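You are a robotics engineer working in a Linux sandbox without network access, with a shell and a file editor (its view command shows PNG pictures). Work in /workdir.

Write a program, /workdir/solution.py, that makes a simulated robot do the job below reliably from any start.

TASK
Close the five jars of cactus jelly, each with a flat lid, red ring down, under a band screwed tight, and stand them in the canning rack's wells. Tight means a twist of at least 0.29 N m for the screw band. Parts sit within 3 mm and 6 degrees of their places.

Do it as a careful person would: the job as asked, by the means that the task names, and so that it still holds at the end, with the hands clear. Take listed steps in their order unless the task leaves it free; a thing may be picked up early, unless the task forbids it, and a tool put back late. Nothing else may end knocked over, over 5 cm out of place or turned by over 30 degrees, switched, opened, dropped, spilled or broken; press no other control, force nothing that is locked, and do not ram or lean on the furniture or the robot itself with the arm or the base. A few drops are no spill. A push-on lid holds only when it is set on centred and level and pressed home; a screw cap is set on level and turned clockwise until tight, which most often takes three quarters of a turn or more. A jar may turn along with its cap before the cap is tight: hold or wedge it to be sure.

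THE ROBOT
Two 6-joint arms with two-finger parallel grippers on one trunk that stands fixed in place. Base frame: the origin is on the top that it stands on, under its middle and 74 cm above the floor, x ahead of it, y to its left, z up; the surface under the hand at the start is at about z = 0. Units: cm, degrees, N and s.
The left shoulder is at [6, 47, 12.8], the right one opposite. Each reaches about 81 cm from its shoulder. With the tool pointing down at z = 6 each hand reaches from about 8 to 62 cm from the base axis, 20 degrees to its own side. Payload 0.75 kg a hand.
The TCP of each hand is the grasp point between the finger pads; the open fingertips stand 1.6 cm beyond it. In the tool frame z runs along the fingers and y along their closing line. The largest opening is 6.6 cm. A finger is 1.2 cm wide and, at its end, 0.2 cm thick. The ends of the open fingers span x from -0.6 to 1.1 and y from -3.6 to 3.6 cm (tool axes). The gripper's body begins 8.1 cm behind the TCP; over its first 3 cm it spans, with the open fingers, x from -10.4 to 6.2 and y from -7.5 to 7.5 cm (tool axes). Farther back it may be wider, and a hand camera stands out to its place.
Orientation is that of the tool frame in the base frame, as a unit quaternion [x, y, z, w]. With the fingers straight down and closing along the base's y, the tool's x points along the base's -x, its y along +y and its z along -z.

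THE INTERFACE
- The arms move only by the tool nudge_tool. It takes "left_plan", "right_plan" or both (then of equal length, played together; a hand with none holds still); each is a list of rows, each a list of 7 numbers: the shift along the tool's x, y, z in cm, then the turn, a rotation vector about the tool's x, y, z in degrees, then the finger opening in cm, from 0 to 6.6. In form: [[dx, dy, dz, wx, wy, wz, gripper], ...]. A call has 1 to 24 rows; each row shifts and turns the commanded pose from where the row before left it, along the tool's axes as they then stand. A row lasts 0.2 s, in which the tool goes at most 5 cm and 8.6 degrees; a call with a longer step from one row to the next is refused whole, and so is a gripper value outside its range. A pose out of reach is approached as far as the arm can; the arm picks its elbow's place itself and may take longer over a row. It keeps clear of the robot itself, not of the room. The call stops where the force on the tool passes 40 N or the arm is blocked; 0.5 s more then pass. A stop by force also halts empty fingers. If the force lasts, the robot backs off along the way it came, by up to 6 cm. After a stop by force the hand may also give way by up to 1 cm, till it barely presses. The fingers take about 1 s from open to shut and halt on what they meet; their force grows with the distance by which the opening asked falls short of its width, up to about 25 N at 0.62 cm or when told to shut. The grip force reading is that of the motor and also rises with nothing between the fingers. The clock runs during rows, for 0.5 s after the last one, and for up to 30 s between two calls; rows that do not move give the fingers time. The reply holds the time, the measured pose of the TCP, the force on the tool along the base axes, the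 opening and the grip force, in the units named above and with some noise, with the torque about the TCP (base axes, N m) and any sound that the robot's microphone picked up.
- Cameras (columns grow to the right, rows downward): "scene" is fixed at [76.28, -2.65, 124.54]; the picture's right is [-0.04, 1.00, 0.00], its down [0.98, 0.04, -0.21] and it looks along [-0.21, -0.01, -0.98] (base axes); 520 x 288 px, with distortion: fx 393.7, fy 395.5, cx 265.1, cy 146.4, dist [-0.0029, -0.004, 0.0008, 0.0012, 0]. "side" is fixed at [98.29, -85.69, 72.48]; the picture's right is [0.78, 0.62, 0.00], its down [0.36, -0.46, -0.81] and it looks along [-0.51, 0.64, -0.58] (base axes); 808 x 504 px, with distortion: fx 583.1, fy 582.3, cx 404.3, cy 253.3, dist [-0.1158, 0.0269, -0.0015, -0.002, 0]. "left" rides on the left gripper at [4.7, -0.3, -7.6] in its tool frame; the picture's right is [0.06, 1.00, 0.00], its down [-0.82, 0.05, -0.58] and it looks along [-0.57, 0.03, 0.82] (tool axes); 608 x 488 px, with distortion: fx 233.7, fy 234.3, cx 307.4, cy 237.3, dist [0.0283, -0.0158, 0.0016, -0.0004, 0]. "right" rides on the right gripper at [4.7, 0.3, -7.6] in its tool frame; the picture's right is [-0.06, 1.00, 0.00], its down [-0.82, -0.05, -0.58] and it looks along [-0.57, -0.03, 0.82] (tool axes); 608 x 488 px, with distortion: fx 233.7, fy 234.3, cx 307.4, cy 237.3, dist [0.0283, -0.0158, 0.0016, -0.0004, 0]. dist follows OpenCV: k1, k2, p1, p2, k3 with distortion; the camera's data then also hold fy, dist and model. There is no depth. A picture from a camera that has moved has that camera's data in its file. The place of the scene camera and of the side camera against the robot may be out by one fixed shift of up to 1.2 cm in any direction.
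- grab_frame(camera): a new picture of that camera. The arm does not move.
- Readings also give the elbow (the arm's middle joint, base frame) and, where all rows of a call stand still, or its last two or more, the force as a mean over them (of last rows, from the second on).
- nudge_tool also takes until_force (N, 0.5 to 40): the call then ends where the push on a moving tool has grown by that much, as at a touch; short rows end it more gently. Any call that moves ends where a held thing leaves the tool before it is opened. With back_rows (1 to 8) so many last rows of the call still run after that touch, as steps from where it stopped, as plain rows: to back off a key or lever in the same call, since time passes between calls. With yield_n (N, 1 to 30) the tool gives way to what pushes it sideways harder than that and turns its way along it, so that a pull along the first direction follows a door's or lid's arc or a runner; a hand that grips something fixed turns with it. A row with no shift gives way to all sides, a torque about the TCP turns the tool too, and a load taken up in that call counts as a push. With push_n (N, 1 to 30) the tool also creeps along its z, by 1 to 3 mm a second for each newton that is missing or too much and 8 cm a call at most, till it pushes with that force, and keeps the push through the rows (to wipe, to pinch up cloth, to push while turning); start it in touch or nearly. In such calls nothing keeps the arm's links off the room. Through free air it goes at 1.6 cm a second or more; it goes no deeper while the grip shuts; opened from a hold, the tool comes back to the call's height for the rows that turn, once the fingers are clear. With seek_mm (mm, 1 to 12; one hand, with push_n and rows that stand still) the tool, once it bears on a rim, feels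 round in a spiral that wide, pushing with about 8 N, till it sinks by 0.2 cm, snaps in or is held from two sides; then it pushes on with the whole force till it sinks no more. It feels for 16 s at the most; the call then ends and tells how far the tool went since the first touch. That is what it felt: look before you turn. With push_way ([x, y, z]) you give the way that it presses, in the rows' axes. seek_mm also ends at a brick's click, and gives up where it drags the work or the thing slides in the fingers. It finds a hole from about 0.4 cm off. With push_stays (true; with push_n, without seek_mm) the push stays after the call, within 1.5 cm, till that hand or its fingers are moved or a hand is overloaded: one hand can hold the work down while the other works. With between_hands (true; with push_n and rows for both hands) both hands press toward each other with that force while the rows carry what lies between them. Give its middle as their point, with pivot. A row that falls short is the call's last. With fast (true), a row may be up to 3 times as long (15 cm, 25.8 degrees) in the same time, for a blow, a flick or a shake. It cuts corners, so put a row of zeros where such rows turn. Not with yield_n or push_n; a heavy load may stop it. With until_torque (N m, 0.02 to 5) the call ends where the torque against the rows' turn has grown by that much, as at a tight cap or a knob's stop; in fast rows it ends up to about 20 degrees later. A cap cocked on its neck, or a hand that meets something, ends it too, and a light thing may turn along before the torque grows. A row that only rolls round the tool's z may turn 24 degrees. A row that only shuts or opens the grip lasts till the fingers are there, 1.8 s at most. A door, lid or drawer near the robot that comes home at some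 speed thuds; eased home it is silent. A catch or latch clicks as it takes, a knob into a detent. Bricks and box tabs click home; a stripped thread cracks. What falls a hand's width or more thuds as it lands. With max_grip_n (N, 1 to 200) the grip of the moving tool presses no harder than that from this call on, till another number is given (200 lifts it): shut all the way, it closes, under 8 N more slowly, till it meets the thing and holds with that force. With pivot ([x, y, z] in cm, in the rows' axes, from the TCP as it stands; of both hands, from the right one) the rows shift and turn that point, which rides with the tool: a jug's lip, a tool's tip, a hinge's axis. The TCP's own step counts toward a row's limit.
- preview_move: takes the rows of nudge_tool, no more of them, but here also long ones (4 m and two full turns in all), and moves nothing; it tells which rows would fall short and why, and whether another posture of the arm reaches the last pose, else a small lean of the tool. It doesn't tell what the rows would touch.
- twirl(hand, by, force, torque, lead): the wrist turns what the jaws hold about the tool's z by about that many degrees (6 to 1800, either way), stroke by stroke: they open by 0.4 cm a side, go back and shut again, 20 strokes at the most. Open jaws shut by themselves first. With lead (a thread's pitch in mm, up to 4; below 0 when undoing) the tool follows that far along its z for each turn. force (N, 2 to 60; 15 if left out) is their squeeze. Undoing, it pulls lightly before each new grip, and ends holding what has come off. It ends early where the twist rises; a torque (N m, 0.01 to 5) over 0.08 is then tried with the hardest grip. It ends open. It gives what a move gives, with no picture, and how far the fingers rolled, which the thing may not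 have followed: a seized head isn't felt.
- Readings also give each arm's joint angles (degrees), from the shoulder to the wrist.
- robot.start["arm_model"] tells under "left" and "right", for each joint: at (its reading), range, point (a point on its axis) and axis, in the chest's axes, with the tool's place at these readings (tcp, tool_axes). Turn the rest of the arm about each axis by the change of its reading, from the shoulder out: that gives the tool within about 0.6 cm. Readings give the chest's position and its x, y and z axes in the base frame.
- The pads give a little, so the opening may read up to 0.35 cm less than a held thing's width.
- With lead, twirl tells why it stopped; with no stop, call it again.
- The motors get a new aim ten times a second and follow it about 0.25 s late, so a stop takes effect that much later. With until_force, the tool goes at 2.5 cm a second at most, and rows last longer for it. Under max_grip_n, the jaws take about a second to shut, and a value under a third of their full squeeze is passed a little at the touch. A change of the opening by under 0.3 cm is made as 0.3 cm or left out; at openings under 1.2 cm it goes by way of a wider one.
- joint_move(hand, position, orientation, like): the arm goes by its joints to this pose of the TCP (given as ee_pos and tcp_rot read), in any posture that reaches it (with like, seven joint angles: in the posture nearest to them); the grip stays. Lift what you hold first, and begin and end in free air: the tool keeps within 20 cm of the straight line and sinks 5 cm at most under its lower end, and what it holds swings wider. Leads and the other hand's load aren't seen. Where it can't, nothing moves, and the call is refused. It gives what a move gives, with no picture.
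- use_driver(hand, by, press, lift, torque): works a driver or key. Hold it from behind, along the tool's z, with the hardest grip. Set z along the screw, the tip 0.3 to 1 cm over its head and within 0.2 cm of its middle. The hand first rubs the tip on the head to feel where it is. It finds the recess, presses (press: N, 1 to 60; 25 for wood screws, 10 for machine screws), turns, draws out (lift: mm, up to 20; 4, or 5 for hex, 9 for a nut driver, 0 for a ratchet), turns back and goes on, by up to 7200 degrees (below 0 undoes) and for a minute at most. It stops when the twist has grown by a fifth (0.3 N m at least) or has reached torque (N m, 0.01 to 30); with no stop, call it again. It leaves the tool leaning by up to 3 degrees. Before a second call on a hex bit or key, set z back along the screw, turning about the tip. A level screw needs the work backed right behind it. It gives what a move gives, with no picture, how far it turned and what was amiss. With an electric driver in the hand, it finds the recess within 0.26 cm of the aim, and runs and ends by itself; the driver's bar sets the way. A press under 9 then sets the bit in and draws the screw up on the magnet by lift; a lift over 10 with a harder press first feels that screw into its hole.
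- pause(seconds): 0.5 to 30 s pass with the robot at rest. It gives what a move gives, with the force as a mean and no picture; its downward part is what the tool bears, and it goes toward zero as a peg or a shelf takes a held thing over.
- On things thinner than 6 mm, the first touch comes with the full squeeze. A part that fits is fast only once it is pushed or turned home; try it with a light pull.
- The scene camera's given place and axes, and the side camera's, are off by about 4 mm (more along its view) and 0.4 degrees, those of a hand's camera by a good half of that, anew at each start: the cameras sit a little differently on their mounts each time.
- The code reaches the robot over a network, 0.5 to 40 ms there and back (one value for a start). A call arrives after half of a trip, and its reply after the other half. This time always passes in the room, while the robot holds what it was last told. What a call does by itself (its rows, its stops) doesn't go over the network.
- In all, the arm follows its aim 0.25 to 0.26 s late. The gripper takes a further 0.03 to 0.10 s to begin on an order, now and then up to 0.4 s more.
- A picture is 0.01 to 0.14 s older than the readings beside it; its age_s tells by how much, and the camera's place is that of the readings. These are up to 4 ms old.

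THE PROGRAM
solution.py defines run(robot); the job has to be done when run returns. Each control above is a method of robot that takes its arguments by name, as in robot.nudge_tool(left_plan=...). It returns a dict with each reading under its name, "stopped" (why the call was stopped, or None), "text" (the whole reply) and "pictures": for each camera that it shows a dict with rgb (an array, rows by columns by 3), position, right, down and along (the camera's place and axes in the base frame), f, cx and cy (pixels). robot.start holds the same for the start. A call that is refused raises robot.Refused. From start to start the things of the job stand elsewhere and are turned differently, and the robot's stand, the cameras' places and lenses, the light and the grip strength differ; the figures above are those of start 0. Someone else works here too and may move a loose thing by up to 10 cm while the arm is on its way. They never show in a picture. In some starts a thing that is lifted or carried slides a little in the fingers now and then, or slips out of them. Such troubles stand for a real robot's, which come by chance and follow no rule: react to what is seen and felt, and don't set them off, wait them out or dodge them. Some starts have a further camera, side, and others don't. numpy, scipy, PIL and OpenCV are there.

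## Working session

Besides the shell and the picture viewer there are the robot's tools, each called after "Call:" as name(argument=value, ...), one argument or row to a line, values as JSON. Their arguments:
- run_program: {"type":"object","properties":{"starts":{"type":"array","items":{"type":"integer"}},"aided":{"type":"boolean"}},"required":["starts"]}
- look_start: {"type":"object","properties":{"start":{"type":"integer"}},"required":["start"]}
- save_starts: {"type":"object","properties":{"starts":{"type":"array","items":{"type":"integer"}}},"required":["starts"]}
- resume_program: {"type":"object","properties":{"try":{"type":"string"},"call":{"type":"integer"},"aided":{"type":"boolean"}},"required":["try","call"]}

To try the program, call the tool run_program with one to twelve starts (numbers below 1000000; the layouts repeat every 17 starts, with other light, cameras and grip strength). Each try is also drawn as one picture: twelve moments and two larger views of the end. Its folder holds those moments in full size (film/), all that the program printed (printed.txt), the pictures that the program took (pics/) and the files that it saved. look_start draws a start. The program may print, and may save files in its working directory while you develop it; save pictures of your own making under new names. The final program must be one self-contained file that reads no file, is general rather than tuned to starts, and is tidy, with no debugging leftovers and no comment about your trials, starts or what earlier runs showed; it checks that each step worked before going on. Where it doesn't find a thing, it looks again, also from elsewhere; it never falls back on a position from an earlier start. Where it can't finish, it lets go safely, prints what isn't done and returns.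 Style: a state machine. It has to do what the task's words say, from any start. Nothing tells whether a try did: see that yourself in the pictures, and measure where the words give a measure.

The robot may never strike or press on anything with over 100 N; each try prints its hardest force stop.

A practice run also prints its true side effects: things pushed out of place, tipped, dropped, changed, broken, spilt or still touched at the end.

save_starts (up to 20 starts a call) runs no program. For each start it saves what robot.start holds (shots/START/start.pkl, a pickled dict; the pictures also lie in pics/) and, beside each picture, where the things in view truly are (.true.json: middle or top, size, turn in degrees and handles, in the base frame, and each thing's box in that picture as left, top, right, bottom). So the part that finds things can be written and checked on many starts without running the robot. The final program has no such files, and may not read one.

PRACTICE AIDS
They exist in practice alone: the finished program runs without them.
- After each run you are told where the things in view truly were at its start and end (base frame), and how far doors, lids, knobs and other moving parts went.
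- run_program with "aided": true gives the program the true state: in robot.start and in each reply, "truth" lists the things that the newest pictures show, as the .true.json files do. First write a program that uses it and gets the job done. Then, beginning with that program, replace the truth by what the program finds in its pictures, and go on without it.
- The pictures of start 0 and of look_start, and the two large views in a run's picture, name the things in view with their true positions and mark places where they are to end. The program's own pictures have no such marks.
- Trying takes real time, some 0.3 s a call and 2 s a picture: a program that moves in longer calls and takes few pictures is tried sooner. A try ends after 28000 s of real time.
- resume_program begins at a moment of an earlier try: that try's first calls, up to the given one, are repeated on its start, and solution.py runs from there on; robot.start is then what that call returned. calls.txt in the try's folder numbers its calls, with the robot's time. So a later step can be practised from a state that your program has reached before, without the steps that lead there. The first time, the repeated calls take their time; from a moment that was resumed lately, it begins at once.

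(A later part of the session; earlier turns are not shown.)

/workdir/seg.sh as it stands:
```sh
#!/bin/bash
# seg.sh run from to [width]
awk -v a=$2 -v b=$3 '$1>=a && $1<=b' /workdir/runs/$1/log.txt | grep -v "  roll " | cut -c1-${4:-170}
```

Call:
run_program(
  starts=[238,239,240,241,242,243,244,245,246,247,249,253],
)

```text
start 238: the program ran to its end; ended at 1754 s after 1165 calls; force stops 0; side effects: none; picture: runs/109_start238/film.png
truly, at the start (base frame, cm): canning rack middle [45.5, -4.0, 1.9], turned 92.0 degrees; jelly jar middle [60.8, -47.2, 5.8], turned -63.0 degrees; flat lid middle [59.2, 17.0, 2.4], turned 89.0 degrees; jelly jar middle [55.9, -27.6, 5.8], turned 163.0 degrees; flat lid middle [59.3, 27.4, 2.4], turned 89.0 degrees; jelly jar middle [45.8, -31.3, 5.8], turned 0.0 degrees; flat lid middle [59.4, 37.8, 2.4], turned 89.0 degrees; jelly jar middle [32.1, -56.2, 3.4], turned 2.0 degrees; flat lid middle [59.5, 48.2, 2.4], turned 89.0 degrees; jelly jar middle [35.0, -34.8, 5.8], turned -8.0 degrees; flat lid middle [48.2, 22.3, 2.4], turned 89.0 degrees; screw band middle [37.2, 17.2, 1.8], turned 89.0 degrees; screw band middle [35.6, 28.2, 1.8], turned -80.0 degrees; screw band middle [37.4, 38.0, 1.8], turned 89.0 degrees; screw band middle [32.9, 51.1, 1.5], turned 91.0 degrees; screw band middle [48.5, 44.2, 1.8], turned 45.0 degrees
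truly, at the end (base frame, cm): canning rack middle [45.5, -4.0, 1.9], turned 92.0 degrees; jelly jar middle [42.8, 3.9, 5.6], turned -29.0 degrees; flat lid middle [52.1, 1.1, 10.4], turned 50.0 degrees; jelly jar middle [43.3, -12.0, 5.6], turned 119.0 degrees; flat lid middle [43.3, -12.0, 10.4], turned -13.0 degrees; jelly jar middle [52.1, 1.0, 5.6], turned 20.0 degrees; flat lid middle [42.8, 3.8, 10.4], turned 40.0 degrees; jelly jar middle [37.2, -4.4, 5.6], turned 169.0 degrees; flat lid middle [37.1, -4.4, 10.4], turned -44.0 degrees; jelly jar middle [52.4, -8.7, 5.6], turned -17.0 degrees; flat lid middle [52.4, -8.7, 10.4], turned 2.0 degrees; screw band middle [52.1, 1.0, 10.0], turned -35.0 degrees; screw band middle [52.4, -8.7, 10.0], turned 99.0 degrees; screw band middle [43.3, -12.0, 10.0], turned -113.0 degrees; screw band middle [37.2, -4.4, 10.0], turned -143.0 degrees; screw band middle [42.8, 3.9, 10.0], turned -106.0 degrees
212 Band 1 has taken a twist of 0.38 N m.
343 Trouble: the jar is not where it was
446 Band 2 has taken a twist of 0.48 N m.
644 Band 3 has taken a twist of 0.45 N m.
889 Band 4 has taken a twist of 0.49 N m.
1118 Band 5 has taken a twist of 0.42 N m.
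1165 All jars stand closed in the rack.

start 239: the program ran to its end; ended at 1852 s after 1234 calls; force stops 1, the hardest at 91 N; side effects: none; picture: runs/109_start239/film.png
truly, at the start (base frame, cm): canning rack middle [51.0, -10.0, 1.9], turned 90.0 degrees; jelly jar middle [47.8, -53.2, 5.8], turned 123.0 degrees; flat lid middle [63.2, 10.9, 2.4], turned 89.0 degrees; jelly jar middle [63.3, -47.1, 5.8], turned 151.0 degrees; flat lid middle [63.4, 21.3, 2.4], turned 89.0 degrees; jelly jar middle [51.7, -39.6, 5.8], turned 93.0 degrees; flat lid middle [63.6, 31.7, 2.4], turned 89.0 degrees; jelly jar middle [37.9, -53.9, 5.8], turned -5.0 degrees; flat lid middle [63.8, 42.1, 2.4], turned 89.0 degrees; jelly jar middle [36.1, -38.5, 5.8], turned 103.0 degrees; flat lid middle [52.3, 16.4, 2.4], turned 89.0 degrees; screw band middle [39.3, 8.8, 1.8], turned 162.0 degrees; screw band middle [36.3, 21.0, 1.8], turned -144.0 degrees; screw band middle [41.6, 32.2, 1.8], turned 89.0 degrees; screw band middle [42.0, 47.5, 1.7], turned -160.0 degrees; screw band middle [52.7, 37.2, 1.8], turned 89.0 degrees
truly, at the end (base frame, cm): canning rack middle [51.0, -10.0, 1.9], turned 90.0 degrees; jelly jar middle [48.5, -2.2, 5.6], turned 78.0 degrees; flat lid middle [57.9, -5.2, 10.4], turned 11.0 degrees; jelly jar middle [48.5, -17.8, 5.6], turned 120.0 degrees; flat lid middle [48.5, -17.8, 10.4], turned -12.0 degrees; jelly jar middle [57.8, -14.8, 5.6], turned 33.0 degrees; flat lid middle [42.6, -10.1, 10.4], turned -9.0 degrees; jelly jar middle [42.7, -10.2, 5.6], turned -30.0 degrees; flat lid middle [48.5, -2.2, 10.4], turned -30.0 degrees; jelly jar middle [57.9, -5.1, 5.6], turned -31.0 degrees; flat lid middle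 [57.9, -14.8, 10.4], turned -13.0 degrees; screw band middle [57.9, -5.1, 10.0], turned -88.0 degrees; screw band middle [57.8, -14.8, 10.0], turned 30.0 degrees; screw band middle [48.5, -17.8, 10.0], turned -110.0 degrees; screw band middle [48.5, -2.2, 10.0], turned -20.0 degrees; screw band middle [42.7, -10.2, 10.0], turned -112.0 degrees
226 Band 1 has taken a twist of 0.37 N m.
450 Trouble: stopped in row 2 (left hand): the force on the tool passed its limit at 91 N (the readings are from after the stop)
499 Band 2 has taken a twist of 0.38 N m.
739 Band 3 has taken a twist of 0.39 N m.
996 Band 4 has taken a twist of 0.39 N m.
1193 Band 5 has taken a twist of 0.43 N m.
1234 All jars stand closed in the rack.

start 240: the program ran to its end; ended at 798 s after 467 calls; force stops 0; side effects: cj band1 is still touched; cj jar4 is still touched; picture: runs/109_start240/film.png
truly, at the start (base frame, cm): canning rack middle [55.5, -9.0, 1.9], turned 93.0 degrees; jelly jar middle [68.1, -48.8, 5.8], turned -105.0 degrees; flat lid middle [65.7, 12.2, 2.4], turned 93.0 degrees; jelly jar middle [58.4, -34.9, 5.8], turned 167.0 degrees; flat lid middle [65.2, 22.6, 2.4], turned 93.0 degrees; jelly jar middle [40.2, -53.3, 5.8], turned 61.0 degrees; flat lid middle [64.7, 33.0, 2.4], turned 93.0 degrees; jelly jar middle [39.1, -41.6, 5.8], turned -70.0 degrees; flat lid middle [64.2, 43.4, 2.4], turned 93.0 degrees; jelly jar middle [46.8, -31.1, 5.8], turned -178.0 degrees; flat lid middle [54.5, 16.9, 2.4], turned 93.0 degrees; screw band middle [43.7, 11.2, 1.8], turned 93.0 degrees; screw band middle [43.0, 26.4, 1.8], turned 92.0 degrees; screw band middle [52.9, 26.4, 1.8], turned -67.0 degrees; screw band middle [39.0, 43.7, 1.8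], turned -158.0 degrees; screw band middle [53.5, 37.7, 1.8], turned 93.0 degrees
truly, at the end (base frame, cm): canning rack middle [55.5, -9.0, 1.9], turned 93.0 degrees; jelly jar middle [68.1, -48.8, 5.8], turned -105.0 degrees; flat lid middle [65.7, 12.3, 2.4], turned 93.0 degrees; jelly jar middle [58.4, -34.9, 5.8], turned 167.0 degrees; flat lid middle [65.2, 22.7, 2.4], turned 93.0 degrees; jelly jar middle [40.2, -53.3, 5.8], turned 61.0 degrees; flat lid middle [64.7, 33.1, 2.4], turned 93.0 degrees; jelly jar middle [39.1, -41.6, 5.8], turned -70.0 degrees; flat lid middle [64.2, 43.5, 2.4], turned 93.0 degrees; jelly jar middle [42.1, 10.2, 7.2], turned -22.0 degrees; flat lid middle [41.9, 10.5, 12.0], turned -176.0 degrees; screw band middle [44.4, 37.3, 1.8], turned 126.0 degrees; screw band middle [41.9, 10.5, 11.6], turned 94.0 degrees; screw band middle [52.9, 26.5, 1.8], turned -67.0 degrees; screw band middle [39.0, 43.8, 1.8], turned -158.0 degrees; screw band middle [53.5, 37.8, 1.8], turned 93.0 degrees
226 Band 1 has taken a twist of 0.45 N m.
239 Trouble: the closed jar is not where it was
251 Trouble: the closed jar is not where it was
266 Trouble: stopped in row 12 (right hand): the held thing left the tool
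346 Trouble: the closed jar has stayed in the fingers
361 Trouble: the closed jar has stayed in the fingers
375 Trouble: the closed jar has stayed in the fingers
389 Trouble: the closed jar has stayed in the fingers
403 Trouble: the closed jar has stayed in the fingers
418 Trouble: the closed jar has stayed in the fingers
432 Trouble: the closed jar has stayed in the fingers
447 Trouble: the closed jar has stayed in the fingers
462 Trouble: the closed jar has stayed in the fingers
467 Not done: 5 of the jars do not stand closed in the rack.

start 241: the program ran to its end; ended at 2043 s after 1338 calls; force stops 0; side effects: none; picture: runs/109_start241/film.png
truly, at the start (base frame, cm): canning rack middle [52.1, -4.1, 1.9], turned 3.0 degrees; jelly jar middle [50.8, -49.0, 5.8], turned 145.0 degrees; flat lid middle [59.4, 18.0, 2.4], turned 93.0 degrees; jelly jar middle [61.6, -28.0, 5.8], turned 7.0 degrees; flat lid middle [58.8, 28.4, 2.4], turned 93.0 degrees; jelly jar middle [61.4, -47.4, 5.8], turned 71.0 degrees; flat lid middle [58.3, 38.8, 2.4], turned 93.0 degrees; jelly jar middle [34.2, -26.4, 5.8], turned 8.0 degrees; flat lid middle [57.7, 49.2, 2.4], turned 93.0 degrees; jelly jar middle [46.3, -23.2, 5.8], turned 15.0 degrees; flat lid middle [48.1, 22.6, 2.4], turned 93.0 degrees; screw band middle [37.4, 16.8, 1.8], turned 93.0 degrees; screw band middle [34.0, 27.2, 1.8], turned -111.0 degrees; screw band middle [36.3, 37.6, 1.8], turned 93.0 degrees; screw band middle [32.9, 47.8, 1.8], turned 4.0 degrees; screw band middle [47.0, 43.4, 1.8], turned 93.0 degrees
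truly, at the end (base frame, cm): canning rack middle [52.1, -3.7, 1.9], turned 2.0 degrees; jelly jar middle [51.8, 4.5, 5.6], turned 110.0 degrees; flat lid middle [60.0, -1.0, 10.4], turned 13.0 degrees; jelly jar middle [57.4, -10.1, 5.6], turned -9.0 degrees; flat lid middle [47.7, -10.6, 10.4], turned -54.0 degrees; jelly jar middle [44.0, -1.6, 5.6], turned 106.0 degrees; flat lid middle [44.0, -1.6, 10.4], turned -13.0 degrees; jelly jar middle [59.9, -0.9, 5.6], turned -46.0 degrees; flat lid middle [51.8, 4.5, 10.4], turned -60.0 degrees; jelly jar middle [47.7, -10.7, 5.6], turned 154.0 degrees; flat lid middle [57.4, -10.1, 10.4], turned -24.0 degrees; screw band middle [59.9, -0.9, 10.0], turned -73.0 degrees; screw band middle [57.4, -10.1, 10.0], turned 44.0 degrees; screw band middle [47.7, -10.7, 10.0], turned -156.0 degrees; screw band middle [51.8, 4.5, 10.0], turned 116.0 degrees; screw band middle [44.0, -1.6, 10.0], turned -104.0 degrees
105 Trouble: stopped in row 6 (right hand): the held thing left the tool
302 Band 1 has taken a twist of 0.38 N m.
395 Trouble: stopped in row 12 (right hand): the held thing left the tool
559 Band 2 has taken a twist of 0.38 N m.
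790 Band 3 has taken a twist of 0.38 N m.
1031 Band 4 has taken a twist of 0.42 N m.
1088 Trouble: stopped in row 1 (right hand): the held thing left the tool
1295 Band 5 has taken a twist of 0.40 N m.
1338 All jars stand closed in the rack.

start 242: the program ran to its end; ended at 1894 s after 1237 calls; force stops 0; side effects: none; picture: runs/109_start242/film.png
truly, at the start (base frame, cm): canning rack middle [48.2, -8.7, 1.9], turned 89.0 degrees; jelly jar middle [50.2, -28.9, 5.8], turned -85.0 degrees; flat lid middle [62.1, 10.4, 2.4], turned 88.0 degrees; jelly jar middle [43.3, -47.5, 5.8], turned -151.0 degrees; flat lid middle [62.5, 20.8, 2.4], turned 88.0 degrees; jelly jar middle [67.0, -29.1, 5.8], turned -114.0 degrees; flat lid middle [63.0, 31.2, 2.4], turned 88.0 degrees; jelly jar middle [64.4, -62.8, 3.4], turned 6.0 degrees; flat lid middle [63.4, 41.6, 2.4], turned 88.0 degrees; jelly jar middle [40.5, -29.8, 5.8], turned -89.0 degrees; flat lid middle [51.3, 16.1, 2.4], turned 88.0 degrees; screw band middle [40.1, 11.4, 1.8], turned 88.0 degrees; screw band middle [42.7, 20.8, 1.8], turned 170.0 degrees; screw band middle [41.0, 32.1, 1.8], turned 88.0 degrees; screw band middle [38.7, 43.8, 1.8], turned -144.0 degrees; screw band middle [52.4, 47.4, 1.6], turned -34.0 degrees
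truly, at the end (base frame, cm): canning rack middle [48.2, -8.7, 1.9], turned 89.0 degrees; jelly jar middle [45.6, -16.5, 5.6], turned -161.0 degrees; flat lid middle [45.6, -16.5, 10.4], turned -21.0 degrees; jelly jar middle [39.9, -8.8, 5.6], turned 154.0 degrees; flat lid middle [55.1, -4.0, 10.4], turned -38.0 degrees; jelly jar middle [55.1, -3.9, 5.6], turned 164.0 degrees; flat lid middle [39.9, -8.7, 10.4], turned -42.0 degrees; jelly jar middle [45.6, -0.9, 5.6], turned 132.0 degrees; flat lid middle [45.6, -0.9, 10.4], turned -23.0 degrees; jelly jar middle [55.0, -13.7, 5.6], turned -142.0 degrees; flat lid middle [54.9, -13.7, 10.4], turned -44.0 degrees; screw band middle [55.1, -3.9, 10.0], turned -114.0 degrees; screw band middle [55.0, -13.7, 10.0], turned -52.0 degrees; screw band middle [45.6, -16.5, 10.0], turned -129.0 degrees; screw band middle [39.9, -8.8, 10.0], turned -12.0 degrees; screw band middle [45.6, -0.9, 10.0], turned 117.0 degrees
227 Band 1 has taken a twist of 0.38 N m.
447 Band 2 has taken a twist of 0.34 N m.
668 Band 3 has taken a twist of 0.40 N m.
935 Band 4 has taken a twist of 0.42 N m.
1195 Band 5 has taken a twist of 0.40 N m.
1237 All jars stand closed in the rack.

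start 243: the program ran to its end; ended at 1990 s after 1302 calls; force stops 0; side effects: none; picture: runs/109_start243/film.png
truly, at the start (base frame, cm): canning rack middle [48.9, -11.1, 1.9], turned 87.0 degrees; jelly jar middle [49.4, -53.8, 5.8], turned -8.0 degrees; flat lid middle [64.0, 13.1, 2.4], turned 92.0 degrees; jelly jar middle [60.7, -30.5, 5.8], turned 121.0 degrees; flat lid middle [63.6, 23.5, 2.4], turned 92.0 degrees; jelly jar middle [60.8, -51.4, 5.8], turned 140.0 degrees; flat lid middle [63.3, 33.9, 2.4], turned 92.0 degrees; jelly jar middle [39.4, -52.1, 5.8], turned -86.0 degrees; flat lid middle [63.0, 44.3, 2.4], turned 92.0 degrees; jelly jar middle [42.0, -37.1, 5.8], turned 132.0 degrees; flat lid middle [52.8, 17.9, 2.4], turned 92.0 degrees; screw band middle [39.4, 10.7, 1.8], turned -171.0 degrees; screw band middle [35.4, 22.6, 1.7], turned -179.0 degrees; screw band middle [41.3, 33.2, 1.8], turned 92.0 degrees; screw band middle [36.4, 45.8, 1.6], turned -128.0 degrees; screw band middle [52.9, 37.8, 1.8], turned 75.0 degrees
truly, at the end (base frame, cm): canning rack middle [48.9, -11.2, 1.9], turned 87.0 degrees; jelly jar middle [40.6, -10.7, 5.6], turned -59.0 degrees; flat lid middle [46.0, -18.9, 10.4], turned -5.0 degrees; jelly jar middle [55.4, -16.2, 5.6], turned 82.0 degrees; flat lid middle [55.8, -6.7, 10.4], turned -1.0 degrees; jelly jar middle [55.7, -6.7, 5.6], turned 156.0 degrees; flat lid middle [46.8, -3.2, 10.4], turned 21.0 degrees; jelly jar middle [46.8, -3.2, 5.6], turned -66.0 degrees; flat lid middle [40.6, -10.8, 10.4], turned -29.0 degrees; jelly jar middle [46.0, -19.0, 5.6], turned 87.0 degrees; flat lid middle [55.4, -16.2, 10.4], turned -3.0 degrees; screw band middle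 [46.0, -19.0, 10.0], turned 18.0 degrees; screw band middle [55.4, -16.2, 10.0], turned -12.0 degrees; screw band middle [55.7, -6.7, 10.0], turned -86.0 degrees; screw band middle [40.6, -10.7, 10.0], turned 16.0 degrees; screw band middle [46.8, -3.2, 10.0], turned -94.0 degrees
250 Band 1 has taken a twist of 0.38 N m.
481 Band 2 has taken a twist of 0.46 N m.
712 Band 3 has taken a twist of 0.41 N m.
739 Trouble: stopped in row 10 (left hand): the held thing left the tool
1005 Band 4 has taken a twist of 0.40 N m.
1060 Trouble: stopped in row 7 (right hand): the held thing left the tool
1250 Band 5 has taken a twist of 0.44 N m.
1302 All jars stand closed in the rack.

start 244: the program ran to its end; ended at 1750 s after 1129 calls; force stops 0; side effects: none; picture: runs/109_start244/film.png
truly, at the start (base frame, cm): canning rack middle [50.8, -7.8, 1.9], turned 179.0 degrees; jelly jar middle [68.5, -52.7, 5.8], turned 59.0 degrees; flat lid middle [61.9, 13.1, 2.4], turned 90.0 degrees; jelly jar middle [62.6, -38.0, 5.8], turned -23.0 degrees; flat lid middle [62.0, 23.5, 2.4], turned 90.0 degrees; jelly jar middle [53.5, -42.5, 5.8], turned 92.0 degrees; flat lid middle [62.0, 33.9, 2.4], turned 90.0 degrees; jelly jar middle [40.4, -45.8, 5.8], turned 34.0 degrees; flat lid middle [62.0, 44.3, 2.4], turned 90.0 degrees; jelly jar middle [53.4, -53.4, 5.8], turned -39.0 degrees; flat lid middle [50.9, 18.3, 2.4], turned 90.0 degrees; screw band middle [39.9, 13.1, 1.8], turned 90.0 degrees; screw band middle [36.5, 24.0, 1.8], turned -25.0 degrees; screw band middle [48.9, 28.8, 1.8], turned 3.0 degrees; screw band middle [34.3, 44.5, 1.8], turned -87.0 degrees; screw band middle [45.5, 44.3, 1.8], turned 130.0 degrees
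truly, at the end (base frame, cm): canning rack middle [50.8, -7.8, 1.9], turned 179.0 degrees; jelly jar middle [45.9, -0.9, 5.6], turned 108.0 degrees; flat lid middle [50.8, -16.1, 10.4], turned 2.0 degrees; jelly jar middle [50.8, -16.1, 5.6], turned -55.0 degrees; flat lid middle [56.0, -1.2, 10.4], turned 30.0 degrees; jelly jar middle [58.7, -10.6, 5.6], turned 117.0 degrees; flat lid middle [42.7, -10.4, 10.4], turned 69.0 degrees; jelly jar middle [55.9, -1.2, 5.6], turned 50.0 degrees; flat lid middle [45.9, -0.9, 10.4], turned 28.0 degrees; jelly jar middle [42.8, -10.4, 5.6], turned 29.0 degrees; flat lid middle [58.7, -10.6, 10.4], turned -5.0 degrees; screw band middle [55.9, -1.2, 10.0], turned -55.0 degrees; screw band middle [58.7, -10.6, 10.0], turned 149.0 degrees; screw band middle [50.8, -16.1, 10.0], turned 167.0 degrees; screw band middle [42.8, -10.4, 10.0], turned 148.0 degrees; screw band middle [45.9, -0.9, 10.0], turned -30.0 degrees
230 Band 1 has taken a twist of 0.45 N m.
448 Band 2 has taken a twist of 0.40 N m.
685 Band 3 has taken a twist of 0.39 N m.
880 Band 4 has taken a twist of 0.37 N m.
1087 Band 5 has taken a twist of 0.41 N m.
1129 All jars stand closed in the rack.

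start 245: the program ran to its end; ended at 1792 s after 1202 calls; force stops 0; side effects: none; picture: runs/109_start245/film.png
truly, at the start (base frame, cm): canning rack middle [49.3, -11.5, 1.9], turned 84.0 degrees; jelly jar middle [52.9, -35.5, 5.8], turned 135.0 degrees; flat lid middle [62.4, 11.2, 2.4], turned 88.0 degrees; jelly jar middle [67.9, -33.0, 5.8], turned -100.0 degrees; flat lid middle [62.7, 21.6, 2.4], turned 88.0 degrees; jelly jar middle [51.3, -53.7, 5.8], turned 16.0 degrees; flat lid middle [63.0, 32.0, 2.4], turned 88.0 degrees; jelly jar middle [42.1, -47.2, 5.8], turned 172.0 degrees; flat lid middle [63.3, 42.4, 2.4], turned 88.0 degrees; jelly jar middle [28.3, -37.9, 3.4], turned 91.0 degrees; flat lid middle [51.6, 16.7, 2.4], turned 88.0 degrees; screw band middle [39.5, 34.6, 1.8], turned 151.0 degrees; screw band middle [40.3, 13.5, 1.8], turned 47.0 degrees; screw band middle [50.6, 26.4, 1.8], turned 11.0 degrees; screw band middle [51.4, 47.2, 1.8], turned -169.0 degrees; screw band middle [52.2, 37.5, 1.8], turned 88.0 degrees
truly, at the end (base frame, cm): canning rack middle [49.3, -11.5, 1.9], turned 84.0 degrees; jelly jar middle [55.5, -17.1, 5.6], turned 86.0 degrees; flat lid middle [46.0, -18.9, 10.4], turned 6.0 degrees; jelly jar middle [46.0, -19.0, 5.6], turned -119.0 degrees; flat lid middle [56.7, -7.4, 10.4], turned 10.0 degrees; jelly jar middle [41.0, -10.7, 5.6], turned 35.0 degrees; flat lid middle [40.9, -10.7, 10.4], turned 26.0 degrees; jelly jar middle [56.7, -7.4, 5.6], turned 160.0 degrees; flat lid middle [47.6, -3.4, 10.4], turned -43.0 degrees; jelly jar middle [47.6, -3.3, 5.6], turned 166.0 degrees; flat lid middle [55.5, -17.1, 10.4], turned -2.0 degrees; screw band middle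 [56.7, -7.4, 10.0], turned -27.0 degrees; screw band middle [55.5, -17.1, 10.0], turned -129.0 degrees; screw band middle [46.0, -19.0, 10.0], turned -176.0 degrees; screw band middle [47.6, -3.3, 10.0], turned -42.0 degrees; screw band middle [41.0, -10.7, 10.0], turned -75.0 degrees
223 Band 1 has taken a twist of 0.38 N m.
454 Band 2 has taken a twist of 0.44 N m.
688 Band 3 has taken a twist of 0.41 N m.
923 Band 4 has taken a twist of 0.42 N m.
1152 Band 5 has taken a twist of 0.41 N m.
1202 All jars stand closed in the rack.

start 246: the program ran to its end; ended at 1764 s after 1148 calls; force stops 0; side effects: none; picture: runs/109_start246/film.png
truly, at the start (base frame, cm): canning rack middle [54.5, -9.8, 1.9], turned 87.0 degrees; jelly jar middle [55.3, -52.2, 5.8], turned -106.0 degrees; flat lid middle [63.9, 11.5, 2.4], turned 90.0 degrees; jelly jar middle [57.1, -29.0, 5.8], turned 12.0 degrees; flat lid middle [63.8, 21.9, 2.4], turned 90.0 degrees; jelly jar middle [68.3, -33.8, 5.8], turned -177.0 degrees; flat lid middle [63.8, 32.3, 2.4], turned 90.0 degrees; jelly jar middle [42.1, -50.7, 5.8], turned 152.0 degrees; flat lid middle [63.7, 42.7, 2.4], turned 90.0 degrees; jelly jar middle [42.7, -33.0, 5.8], turned 167.0 degrees; flat lid middle [52.8, 16.7, 2.4], turned 90.0 degrees; screw band middle [41.9, 11.4, 1.8], turned 90.0 degrees; screw band middle [41.8, 21.8, 1.8], turned 90.0 degrees; screw band middle [41.8, 32.2, 1.8], turned 90.0 degrees; screw band middle [39.1, 44.2, 1.8], turned -120.0 degrees; screw band middle [52.7, 37.5, 1.8], turned 90.0 degrees
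truly, at the end (base frame, cm): canning rack middle [54.7, -9.7, 1.9], turned 87.0 degrees; jelly jar middle [46.5, -9.1, 5.6], turned -133.0 degrees; flat lid middle [61.3, -14.8, 10.4], turned 0.0 degrees; jelly jar middle [61.5, -5.1, 5.6], turned -24.0 degrees; flat lid middle [51.9, -17.2, 10.4], turned -8.0 degrees; jelly jar middle [51.9, -17.3, 5.6], turned 154.0 degrees; flat lid middle [46.5, -9.2, 10.4], turned -13.0 degrees; jelly jar middle [52.6, -1.6, 5.6], turned 114.0 degrees; flat lid middle [52.6, -1.6, 10.4], turned -45.0 degrees; jelly jar middle [61.3, -14.8, 5.6], turned 112.0 degrees; flat lid middle [61.6, -5.1, 10.4], turned 8.0 degrees; screw band middle [61.3, -14.8, 10.0], turned -91.0 degrees; screw band middle [61.5, -5.1, 10.0], turned -83.0 degrees; screw band middle [51.9, -17.3, 10.0], turned -109.0 degrees; screw band middle [52.6, -1.6, 10.0], turned 7.0 degrees; screw band middle [46.5, -9.1, 10.0], turned -114.0 degrees
205 Band 1 has taken a twist of 0.44 N m.
428 Band 2 has taken a twist of 0.40 N m.
660 Band 3 has taken a twist of 0.43 N m.
896 Band 4 has taken a twist of 0.43 N m.
1097 Band 5 has taken a twist of 0.44 N m.
1148 All jars stand closed in the rack.

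start 247: the program ran to its end; ended at 1684 s after 1121 calls; force stops 0; side effects: none; picture: runs/109_start247/film.png
truly, at the start (base frame, cm): canning rack middle [44.7, -3.4, 1.9], turned 91.0 degrees; jelly jar middle [58.0, -49.3, 5.8], turned -140.0 degrees; flat lid middle [57.7, 17.5, 2.4], turned 88.0 degrees; jelly jar middle [60.8, -32.0, 5.8], turned -30.0 degrees; flat lid middle [58.0, 27.9, 2.4], turned 88.0 degrees; jelly jar middle [32.1, -32.5, 5.8], turned -136.0 degrees; flat lid middle [58.3, 38.3, 2.4], turned 88.0 degrees; jelly jar middle [47.2, -44.8, 5.8], turned 37.0 degrees; flat lid middle [58.6, 48.7, 2.4], turned 88.0 degrees; jelly jar middle [42.5, -24.7, 5.8], turned 4.0 degrees; flat lid middle [46.9, 23.0, 2.4], turned 88.0 degrees; screw band middle [35.8, 18.1, 1.8], turned 88.0 degrees; screw band middle [30.3, 27.6, 1.8], turned -171.0 degrees; screw band middle [48.7, 32.6, 1.8], turned -115.0 degrees; screw band middle [30.9, 51.9, 1.5], turned 7.0 degrees; screw band middle [46.2, 49.7, 1.8], turned -10.0 degrees
truly, at the end (base frame, cm): canning rack middle [44.7, -3.4, 1.9], turned 91.0 degrees; jelly jar middle [36.4, -3.7, 5.6], turned -153.0 degrees; flat lid middle [51.6, -7.9, 10.4], turned 31.0 degrees; jelly jar middle [42.4, -11.2, 5.6], turned -49.0 degrees; flat lid middle [42.4, -11.2, 10.4], turned -13.0 degrees; jelly jar middle [51.5, -8.0, 5.6], turned -124.0 degrees; flat lid middle [42.0, 4.4, 10.4], turned 44.0 degrees; jelly jar middle [42.0, 4.3, 5.6], turned 86.0 degrees; flat lid middle [36.4, -3.7, 10.4], turned -37.0 degrees; jelly jar middle [51.4, 1.7, 5.6], turned 34.0 degrees; flat lid middle [51.4, 1.7, 10.4], turned 16.0 degrees; screw band middle [42.4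, -11.2, 10.0], turned -84.0 degrees; screw band middle [51.4, 1.7, 10.0], turned 37.0 degrees; screw band middle [51.5, -8.0, 10.0], turned 79.0 degrees; screw band middle [36.4, -3.7, 10.0], turned 129.0 degrees; screw band middle [42.0, 4.3, 10.0], turned -158.0 degrees
227 Band 1 has taken a twist of 0.50 N m.
427 Band 2 has taken a twist of 0.41 N m.
655 Band 3 has taken a twist of 0.43 N m.
893 Band 4 has taken a twist of 0.41 N m.
1079 Band 5 has taken a twist of 0.41 N m.
1121 All jars stand closed in the rack.

start 249: the program ran to its end; ended at 2512 s after 1532 calls; force stops 1, the hardest at 40 N; side effects: none; picture: runs/109_start249/film.png
truly, at the start (base frame, cm): canning rack middle [53.7, -10.9, 1.9], turned 87.0 degrees; jelly jar middle [64.4, -47.9, 5.8], turned 137.0 degrees; flat lid middle [65.1, 10.1, 2.4], turned 91.0 degrees; jelly jar middle [59.3, -36.6, 5.8], turned 138.0 degrees; flat lid middle [65.0, 20.5, 2.4], turned 91.0 degrees; jelly jar middle [51.9, -53.3, 5.8], turned -60.0 degrees; flat lid middle [64.8, 30.9, 2.4], turned 91.0 degrees; jelly jar middle [27.4, -53.0, 3.4], turned 97.0 degrees; flat lid middle [64.7, 41.3, 2.4], turned 91.0 degrees; jelly jar middle [41.9, -37.3, 5.8], turned 129.0 degrees; flat lid middle [54.0, 15.2, 2.4], turned 91.0 degrees; screw band middle [43.1, 9.8, 1.8], turned 91.0 degrees; screw band middle [43.0, 20.2, 1.8], turned 91.0 degrees; screw band middle [42.8, 30.6, 1.8], turned 91.0 degrees; screw band middle [39.1, 45.8, 1.5], turned -143.0 degrees; screw band middle [52.1, 43.4, 1.8], turned -2.0 degrees
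truly, at the end (base frame, cm): canning rack middle [53.7, -10.9, 1.9], turned 87.0 degrees; jelly jar middle [50.7, -18.6, 5.6], turned 133.0 degrees; flat lid middle [51.4, -2.9, 10.4], turned 24.0 degrees; jelly jar middle [60.5, -6.4, 5.6], turned 75.0 degrees; flat lid middle [60.0, -16.1, 10.4], turned -32.0 degrees; jelly jar middle [45.3, -10.6, 5.6], turned -112.0 degrees; flat lid middle [50.7, -18.6, 10.4], turned -40.0 degrees; jelly jar middle [51.5, -2.9, 5.6], turned -100.0 degrees; flat lid middle [45.3, -10.7, 10.4], turned -43.0 degrees; jelly jar middle [60.0, -16.0, 5.6], turned 52.0 degrees; flat lid middle [60.6, -6.4, 10.4], turned -19.0 degrees; screw band middle [50.7, -18.6, 10.0], turned -95.0 degrees; screw band middle [60.5, -6.4, 10.0], turned -117.0 degrees; screw band middle [60.0, -16.0, 10.0], turned -122.0 degrees; screw band middle [51.5, -2.9, 10.0], turned 11.0 degrees; screw band middle [45.3, -10.6, 10.0], turned 128.0 degrees
361 Band 1 has taken a twist of 0.42 N m.
383 Trouble: the closed jar is not where it was
583 Trouble: stopped in row 5 (left hand): the force on the tool passed its limit at 40 N (the readings are from after the stop)
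660 Band 2 has taken a twist of 0.41 N m.
674 Trouble: the closed jar is not where it was
688 Trouble: the closed jar is not where it was
704 Trouble: the closed jar is not where it was
942 Trouble: stopped in row 4 (left hand): the held thing left the tool
972 Band 3 has taken a twist of 0.36 N m.
986 Trouble: the closed jar is not where it was
1213 Band 4 has taken a twist of 0.37 N m.
1230 Trouble: the closed jar is not where it was
1242 Trouble: the closed jar is not where it was
1487 Band 5 has taken a twist of 0.32 N m.
1532 All jars stand closed in the rack.

start 253: the program ran to its end; ended at 1294 s after 726 calls; force stops 0; side effects: none; picture: runs/109_start253/film.png
truly, at the start (base frame, cm): canning rack middle [47.9, -4.5, 1.9], turned 91.0 degrees; jelly jar middle [31.8, -34.9, 5.8], turned 115.0 degrees; flat lid middle [60.5, 16.0, 2.4], turned 92.0 degrees; jelly jar middle [47.0, -23.3, 5.8], turned -22.0 degrees; flat lid middle [60.1, 26.4, 2.4], turned 92.0 degrees; jelly jar middle [56.6, -48.6, 5.8], turned -134.0 degrees; flat lid middle [59.6, 36.8, 2.4], turned 92.0 degrees; jelly jar middle [44.9, -58.4, 3.4], turned -177.0 degrees; flat lid middle [59.2, 47.2, 2.4], turned 92.0 degrees; jelly jar middle [33.1, -58.5, 3.4], turned 1.0 degrees; flat lid middle [49.3, 20.7, 2.4], turned 92.0 degrees; screw band middle [38.5, 15.0, 1.8], turned 92.0 degrees; screw band middle [38.1, 25.4, 1.8], turned 92.0 degrees; screw band middle [37.8, 38.3, 1.8], turned 86.0 degrees; screw band middle [30.8, 51.1, 1.4], turned -2.0 degrees; screw band middle [41.9, 49.5, 1.8], turned 66.0 degrees
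truly, at the end (base frame, cm): canning rack middle [48.2, -4.8, 1.9], turned 92.0 degrees; jelly jar middle [36.3, 8.3, 3.5], turned -134.0 degrees; flat lid middle [39.8, 4.9, 3.6], turned -140.0 degrees; jelly jar middle [54.8, 0.3, 5.6], turned -97.0 degrees; flat lid middle [59.5, 27.6, 2.4], turned 89.0 degrees; jelly jar middle [56.6, -48.6, 5.8], turned -134.0 degrees; flat lid middle [59.7, 38.0, 2.4], turned 89.0 degrees; jelly jar middle [44.9, -58.4, 3.4], turned -177.0 degrees; flat lid middle [59.9, 48.4, 2.4], turned 89.0 degrees; jelly jar middle [33.1, -58.5, 3.4], turned 1.0 degrees; flat lid middle [54.9, 0.3, 10.4], turned -12.0 degrees; screw band middle [49.2, 41.1, 1.8], turned 119.0 degrees; screw band middle [54.8, 0.3, 10.0], turned -108.0 degrees; screw band middle [39.5, 5.3, 3.6], turned 46.0 degrees; screw band middle [31.5, 52.6, 1.4], turned 16.0 degrees; screw band middle [42.9, 51.8, 1.8], turned 63.0 degrees
64 Trouble: the fingers have missed the band's wall
323 Band 1 has taken a twist of 0.33 N m.
536 Band 2 has taken a twist of 0.38 N m.
557 Trouble: stopped in row 9 (left hand): the held thing left the tool
689 Trouble: no hand has room at the fallen jar
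694 Trouble: no hand has room at the fallen jar
699 Trouble: no hand has room at the fallen jar
704 Trouble: no hand has room at the fallen jar
709 Trouble: no hand has room at the fallen jar
714 Trouble: no hand has room at the fallen jar
719 Trouble: no hand has room at the fallen jar
724 Trouble: no hand has room at the fallen jar
726 Not done: 4 of the jars do not stand closed in the rack.
```

```bash
cd /workdir && cp solution.py w/dev_109.py && rm -rf old/src_109 && cp -r src old/src_109 && ./seg.sh 109_start239 405 470 230; echo; ./seg.sh 109_start240 226 365 190
```

```text
426 twists [] 0.14049167396647105 [-0.14  0.07  0.  ]
426 == inspect_station t 657 real 969
430 work shows band off 0.13 rise 0.52 lean 0.6
430 top band [40.41 10.9  11.3 ] lean 0.6 q 0.76 1.00 
430 == tighten t 666 real 976
433 band [ 0.04 -0.18  0.08] 0.726775956284153
450   ! stop 450 ['left_ee_pos: [40.84, 11.34, 12.84]', 'left_contact_force: [0.0, 2.0, 0.2]', 'left_gripper_width: 6.32', 'left_elbow: [20.9, 32.4, 35.2]', "left joints allow a turn about the tool's z of: [200.0, -140.0]", 'stopp
450 Trouble: stopped in row 2 (left hand): the force on the tool passed its limit at 91 N (the readings are from after the stop)
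450 == regroup t 697 real 1022
452 == take_stock t 700 real 1025
454 work shows band off 0.82 rise 0.47 lean 0.1
454 top band [40.95 11.52 11.25] lean 0.1 q 0.76 1.00 
454 == next_step t 703 real 1028
454 == inspect_station t 703 real 1028
456 work shows band off 0.82 rise 0.46 lean 0.2
456 top band [40.96 11.51 11.24] lean 0.2 q 0.74 1.00 
456 == tighten t 704 real 1030
460 band [ 0.05 -0.19 -0.  ] 0.7032967032967034

226 twists [0.32 0.49 0.53 0.47] 0.09562605678666888 [-0.09  0.02  0.  ]
226 Band 1 has taken a twist of 0.45 N m.
226 == inspect_station t 362 real 532
229 work shows band off 0.51 rise 0.39 lean 0.6
229 top band [42.29 10.62 11.23] lean 0.6 q 0.78 1.00 
229 == inspect_closed_jar t 366 real 535
231 work shows band off 0.02 rise 0.39 lean 0.5
231 top band [42.29 10.61 11.23] lean 0.5 q 0.77 1.00 
231 plan [('0.43', 1, 'r', 62), ('0.45', 0, 'r', 54), ('0.36', 4, 'r', 54), ('0.44', 3, 'r', 54), ('0.55', 2, 'l', 44)]
231 == take_closed_jar t 367 real 543
234 well 1 [61.39 -4.1   3.65] moved [0.09 0.09 0.  ] [ 0.   -0.01  0.05] {0: 0.54, 1: 0.7}
237 closed [ 0.34  0.05 -0.57] q 0.52 0.82
239 closed [ 0.33  0.4  -0.07] q 0.40 0.84
239 Trouble: the closed jar is not where it was
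239 == regroup t 387 real 558
240 == next_step t 389 real 559
240 == inspect_closed_jar t 389 real 559
242 work shows band off 0.29 rise 0.20 lean 1.3
242 top band [42.46 10.37 11.01] lean 1.3 q 0.76 1.00 
242 plan [('0.54', 1, 'r', 70), ('0.45', 0, 'r', 54), ('0.36', 4, 'r', 54), ('0.44', 3, 'r', 54), ('0.55', 2, 'l', 44)]
242 == take_closed_jar t 392 real 569
244 well 1 [61.33 -4.13  3.65] moved [-0.06 -0.03  0.  ] [-0.01 -0.01  0.03] {0: 0.52, 1: 0.69, 2: 0.66}
247 closed [ 0.12  0.34 -0.27] q 0.51 0.82
251 closed [ 0.29  0.31 -0.12] q 0.38 0.76
251 Trouble: the closed jar is not where it was
251 == regroup t 409 real 582
251 == next_step t 409 real 582
251 == inspect_closed_jar t 409 real 582
253 work shows band off 0.03 rise 0.50 lean 1.9
253 top band [42.45 10.34 11.09] lean 1.9 q 0.76 1.00 
253 plan [('0.28', 0, 'r', 54), ('0.36', 4, 'r', 54), ('0.44', 3, 'r', 54), ('0.39', 2, 'l', 44), ('0.95', 1, 'r', 54)]
253 == take_closed_jar t 413 real 595
255 well 0 [ 61.75 -13.91   3.65] moved [-0.03  0.    0.  ] [ 0.01  0.01 -0.01] {0: 0.63, 1: 0.87, 2: 0.74}
257 closed [ 0.01  0.03 -0.14] q 0.79 0.88
259 closed [ 0.01  0.03 -0.  ] q 0.76 0.71
263 at [ 0.04 -0.04 -0.05] [2.3 2.5 2.5]
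265 == stow t 437 real 618
265 route 0.0 False 4 0.32
266   ! stop 266 ['right_ee_pos: [57.02, 2.35, 14.96]', 'right_contact_force: [-3.5, -2.9, -0.6]', 'right_gripper_width: 5.0', 'right_elbow: [24.52, -30.11, 30.31]', "right joints allow a tu
266 Trouble: stopped in row 12 (right hand): the held thing left the tool
266 == regroup t 441 real 624
267 == next_step t 442 real 625
267 == find_work t 442 real 625
269 look right [54.21 -1.2   4.  ] None
269 found lying closed jar [44.18 12.54  4.5 ] lean 90.0 q 0.61 1.00 
269 == stand_up t 445 real 630
272 lying lying closed jar [44.17 12.52  4.5 ] lean 90.0 q 0.71 1.00 
272 == push_clear t 454 real 637
272 push [-0.98 -0.21  0.  ] 0.0 gain -1.37 (True, -1.0719765554520813)
272 push [-0.98 -0.21  0.  ] 3.7 gain -1.37 (True, -1.071577378139855)
272 push [-0.98 -0.21  0.  ] -3.7 gain -1.39 (True, -1.0885108814284674)
272 push [ 0.98  0.21 -0.  ] 0.0 gain -1.43 (True, -1.131885333948283)
272 push [ 0.98  0.21 -0.  ] 3.7 gain -1.45 (True, -1.1516379415711773)
272 push [ 0.98  0.21 -0.  ] -3.7 gain -1.41 (True, -1.1096446265268542)
272 push [-0.21  0.98  0.  ] 0.0 gain -1.25 (True, -0.9499999999999997)
272 push [ 0.21 -0.98 -0.  ] 0.0 gain -3.57 (True, -3.2738616139417056)
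281 pushed right [-0.06  0.04 -0.02] [1.4 2.8 3.9]
284 pushed right [ 1.45 -1.29  0.21] [ -7.3 -15.8   1.9]
285 pushed right [ 0.12 -0.38 -0.12] [ 9.4 12.4 -1. ]
285 == find_work t 488 real 682
288 look left [44.07 13.    4.  ] None
288 found lying closed jar [44.49 17.92  4.5 ] lean 90.0 q 0.76 1.00 
288 == stand_up t 496 real 690
290 lying lying closed jar [44.49 17.91  4.5 ] lean 90.0 q 0.75 1.00 
290 == push_clear t 499 real 692
290 push [-0.99 -0.14  0.  ] 0.0 gain -1.25 (True, -0.9499999999999997)
290 push [-0.99 -0.14  0.  ] 3.7 gain -1.25 (True, -0.9499999999999997)
290 push [-0.99 -0.14  0.  ] -3.7 gain -1.30 (True, -0.9974519447361307)
290 push [ 0.99  0.14 -0.  ] 0.0 gain -1.41 (True, -1.1144447930364385)
290 push [ 0.99  0.14 -0.  ] 3.7 gain -1.41 (True, -1.111225035813574)
290 push [ 0.99  0.14 -0.  ] -3.7 gain -1.34 (True, -1.0379965823741346)
290 push [-0.14  0.99  0.  ] 0.0 gain 1.32 (True, 1.474574917305239)
290 push [ 0.14 -0.99 -0.  ] 0.0 gain -2.45 (True, -2.1510211895627815)
294 pushed left [ 0.05 -0.03  0.1 ] [ 0.6 -1.2  3.1]
297 pushed left [-0.57 -0.88  0.5 ] [  8.1 -11.7   0.6]
298 pushed left [0.02 0.19 0.16] [-9.1  7.9 -2.3]
298 == find_work t 525 real 736
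301 look left [44.42 18.39  4.  ] None
301 found lying closed jar [44.28 24.71  4.5 ] lean 90.0 q 0.78 1.00 
301 == stand_up t 530 real 742
304 lying lying closed jar [44.33 24.67  4.5 ] lean 90.0 q 0.65 1.00 
304 == take_by_body t 534 real 746
304 grip [-0.  8.  0.] -8.041114152099288 2.144184517905075
309 lying lying closed jar [44.27 25.08  4.5 ] lean 90.0 q 0.34 1.00 
316 lift [0.  0.  0.3] [-0.1 -0.1 10.5]
322 at [0.13 0.04 0.03] [-0.5  0.  -1.1]
322      lying closed jar [44.27 25.08  4.5 ] lean 90.0 q 0.34 1.00 
323 at [ 0.   -0.01 -0.02] [ 8.3 -7.2 -2.4]
323      lying closed jar [44.27 25.08  4.5 ] lean 90.0 q 0.34 1.00 
329 at [-0.09  0.08  0.02] [-1.1 -2.   0.2]
329      lying closed jar [44.27 25.08  4.5 ] lean 90.0 q 0.34 1.00 
330 gripped lying closed jar [44.27 25.08  4.5 ] lean 90.0 q 0.34 1.00 
330 w 6.48
331 lifted closed jar [44.62 25.88  7.61] lean 89.8 q 0.00 0.00 
332 hold closed jar q 0.35 0.58 moved [ 0.13 -0.58  0.3 ] 9.4 w 6.48 30.6 ahead/up [3.76 3.28] True
332 hold closed jar q 0.38 0.64 moved [ 0.2  -0.37  0.49] 16.2 w 6.48 30.6 ahead/up [3.98 3.48] True
332 == bring_jar t 569 real 787
332 route 0.0 False 4 1.85
336 slanted closed jar [42.52  6.43 14.04] lean 20.7 q 0.00 0.00 
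336 w 6.48 lean 20.744213016968327
339 swivel [ 0.13 -0.13  0.32] [ 7.9 -7.  -4.1] 6.54 8.5
339 swivel closed jar [41.58  9.92 11.02] lean 0.0 q 0.00 0.00 
340 swivel [ 0.14 -0.41  0.59] [ 7.3 -8.4  0.8] 6.56 9.0
340 swivel closed jar [41.58  9.92 11.02] lean 0.0 q 0.00 0.00 
341 swivel [ 0.3  -0.54  0.72] [ 7.6 -7.3  5.3] 6.52 8.3
341 swivel closed jar [41.58  9.92 11.02] lean 0.0 q 0.00 0.00 
342 let go closed jar [41.58  9.92 11.02] lean 0.0 q 0.00 0.00 
343 off it closed jar [41.58  9.92 11.02] lean 0.0 q 0.00 0.00 
344 upright closed jar [41.58  9.92 11.02] lean 0.0 q 0.00 0.00 
346 Trouble: the closed jar has stayed in the fingers
346 == regroup t 606 real 851
348 == bring_jar t 609 real 856
348 route 0.0 False 4 4.68
351 slanted closed jar [42.44  6.23 13.91] lean 21.1 q 0.00 0.00 
351 w 6.52 lean 21.128543240274887
354 swivel [ 0.07 -0.27  0.45] [ 5.2 -5.9 -3.4] 6.58 8.4
354 swivel closed jar [41.58  9.92 11.02] lean 0.0 q 0.00 0.00 
355 swivel [ 0.07 -0.68  0.71] [ 6.4 -8.   1.1] 6.6 8.5
355 swivel closed jar [41.58  9.92 11.02] lean 0.0 q 0.00 0.00 
356 swivel [ 0.14 -0.98  1.06] [ 7.  -9.6  7.1] 6.6 9.0
356 swivel closed jar [41.58  9.92 11.02] lean 0.0 q 0.00 0.00 
357 let go closed jar [41.58  9.92 11.02] lean 0.0 q 0.00 0.00 
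358 off it closed jar [41.58  9.92 11.02] lean 0.0 q 0.00 0.00 
359 upright closed jar [41.58  9.92 11.02] lean 0.0 q 0.00 0.00 
361 Trouble: the closed jar has stayed in the fingers
361 == regroup t 630 real 894
363 == bring_jar t 633 real 899
363 route 0.0 False 4 4.68
365 slanted closed jar [42.55  6.3  14.07] lean 20.9 q 0.00 0.00 
365 w 6.56 lean 20.941797994031045
```

```bash
cd /workdir && ls runs/109_start240/film runs/109_start240/pics | tail -32 | tr '\n' ' '; cat t55.py | head -20; python t55.py 3 1 109_start240:309,332,239,251,304,290
```

```text
280_right.json 280_right.png 282_right.json 282_right.png 285_right.json 285_right.png 290_right.json 290_right.png 292_right.json 292_right.png 294_right.json 294_right.png 296_right.json 296_right.png 298_right.json 298_right.png 309_right.json 309_right.png 313_left.json 313_left.png 330_left.json 330_left.png 332_left.json 332_left.png 344_left.json 344_left.png 348_left.json 348_left.png 353_left.json 353_left.png 377_left.json 377_left.png from ld import *
import sys
ims=[]
for spec in sys.argv[3:]:
    run,calls=spec.split(':'); S=shots_of(run)
    if '-' in calls: a,b=map(int,calls.split('-')); cs=[c for c in S if a<=c<=b]
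    else: cs=[int(c) for c in calls.split(',')]
    for c in cs:
        sh=S[c]; im=canvas(sh)
        if sh.held: draw(sh,sh.held.kind,sh.held.moved(*sh.tool),im)
        im[sh.clear==0]=(im[sh.clear==0]*0.7).astype(np.uint8)
        z=float(sys.argv[2]); im=cv2.resize(im,None,fx=z,fy=z,interpolation=cv2.INTER_AREA)
        cv2.putText(im,run[-8:]+':%d'%c,(3,14),0,0.5,(0,255,0),1); ims.append(im)
sheet(ims,int(sys.argv[1]))
```

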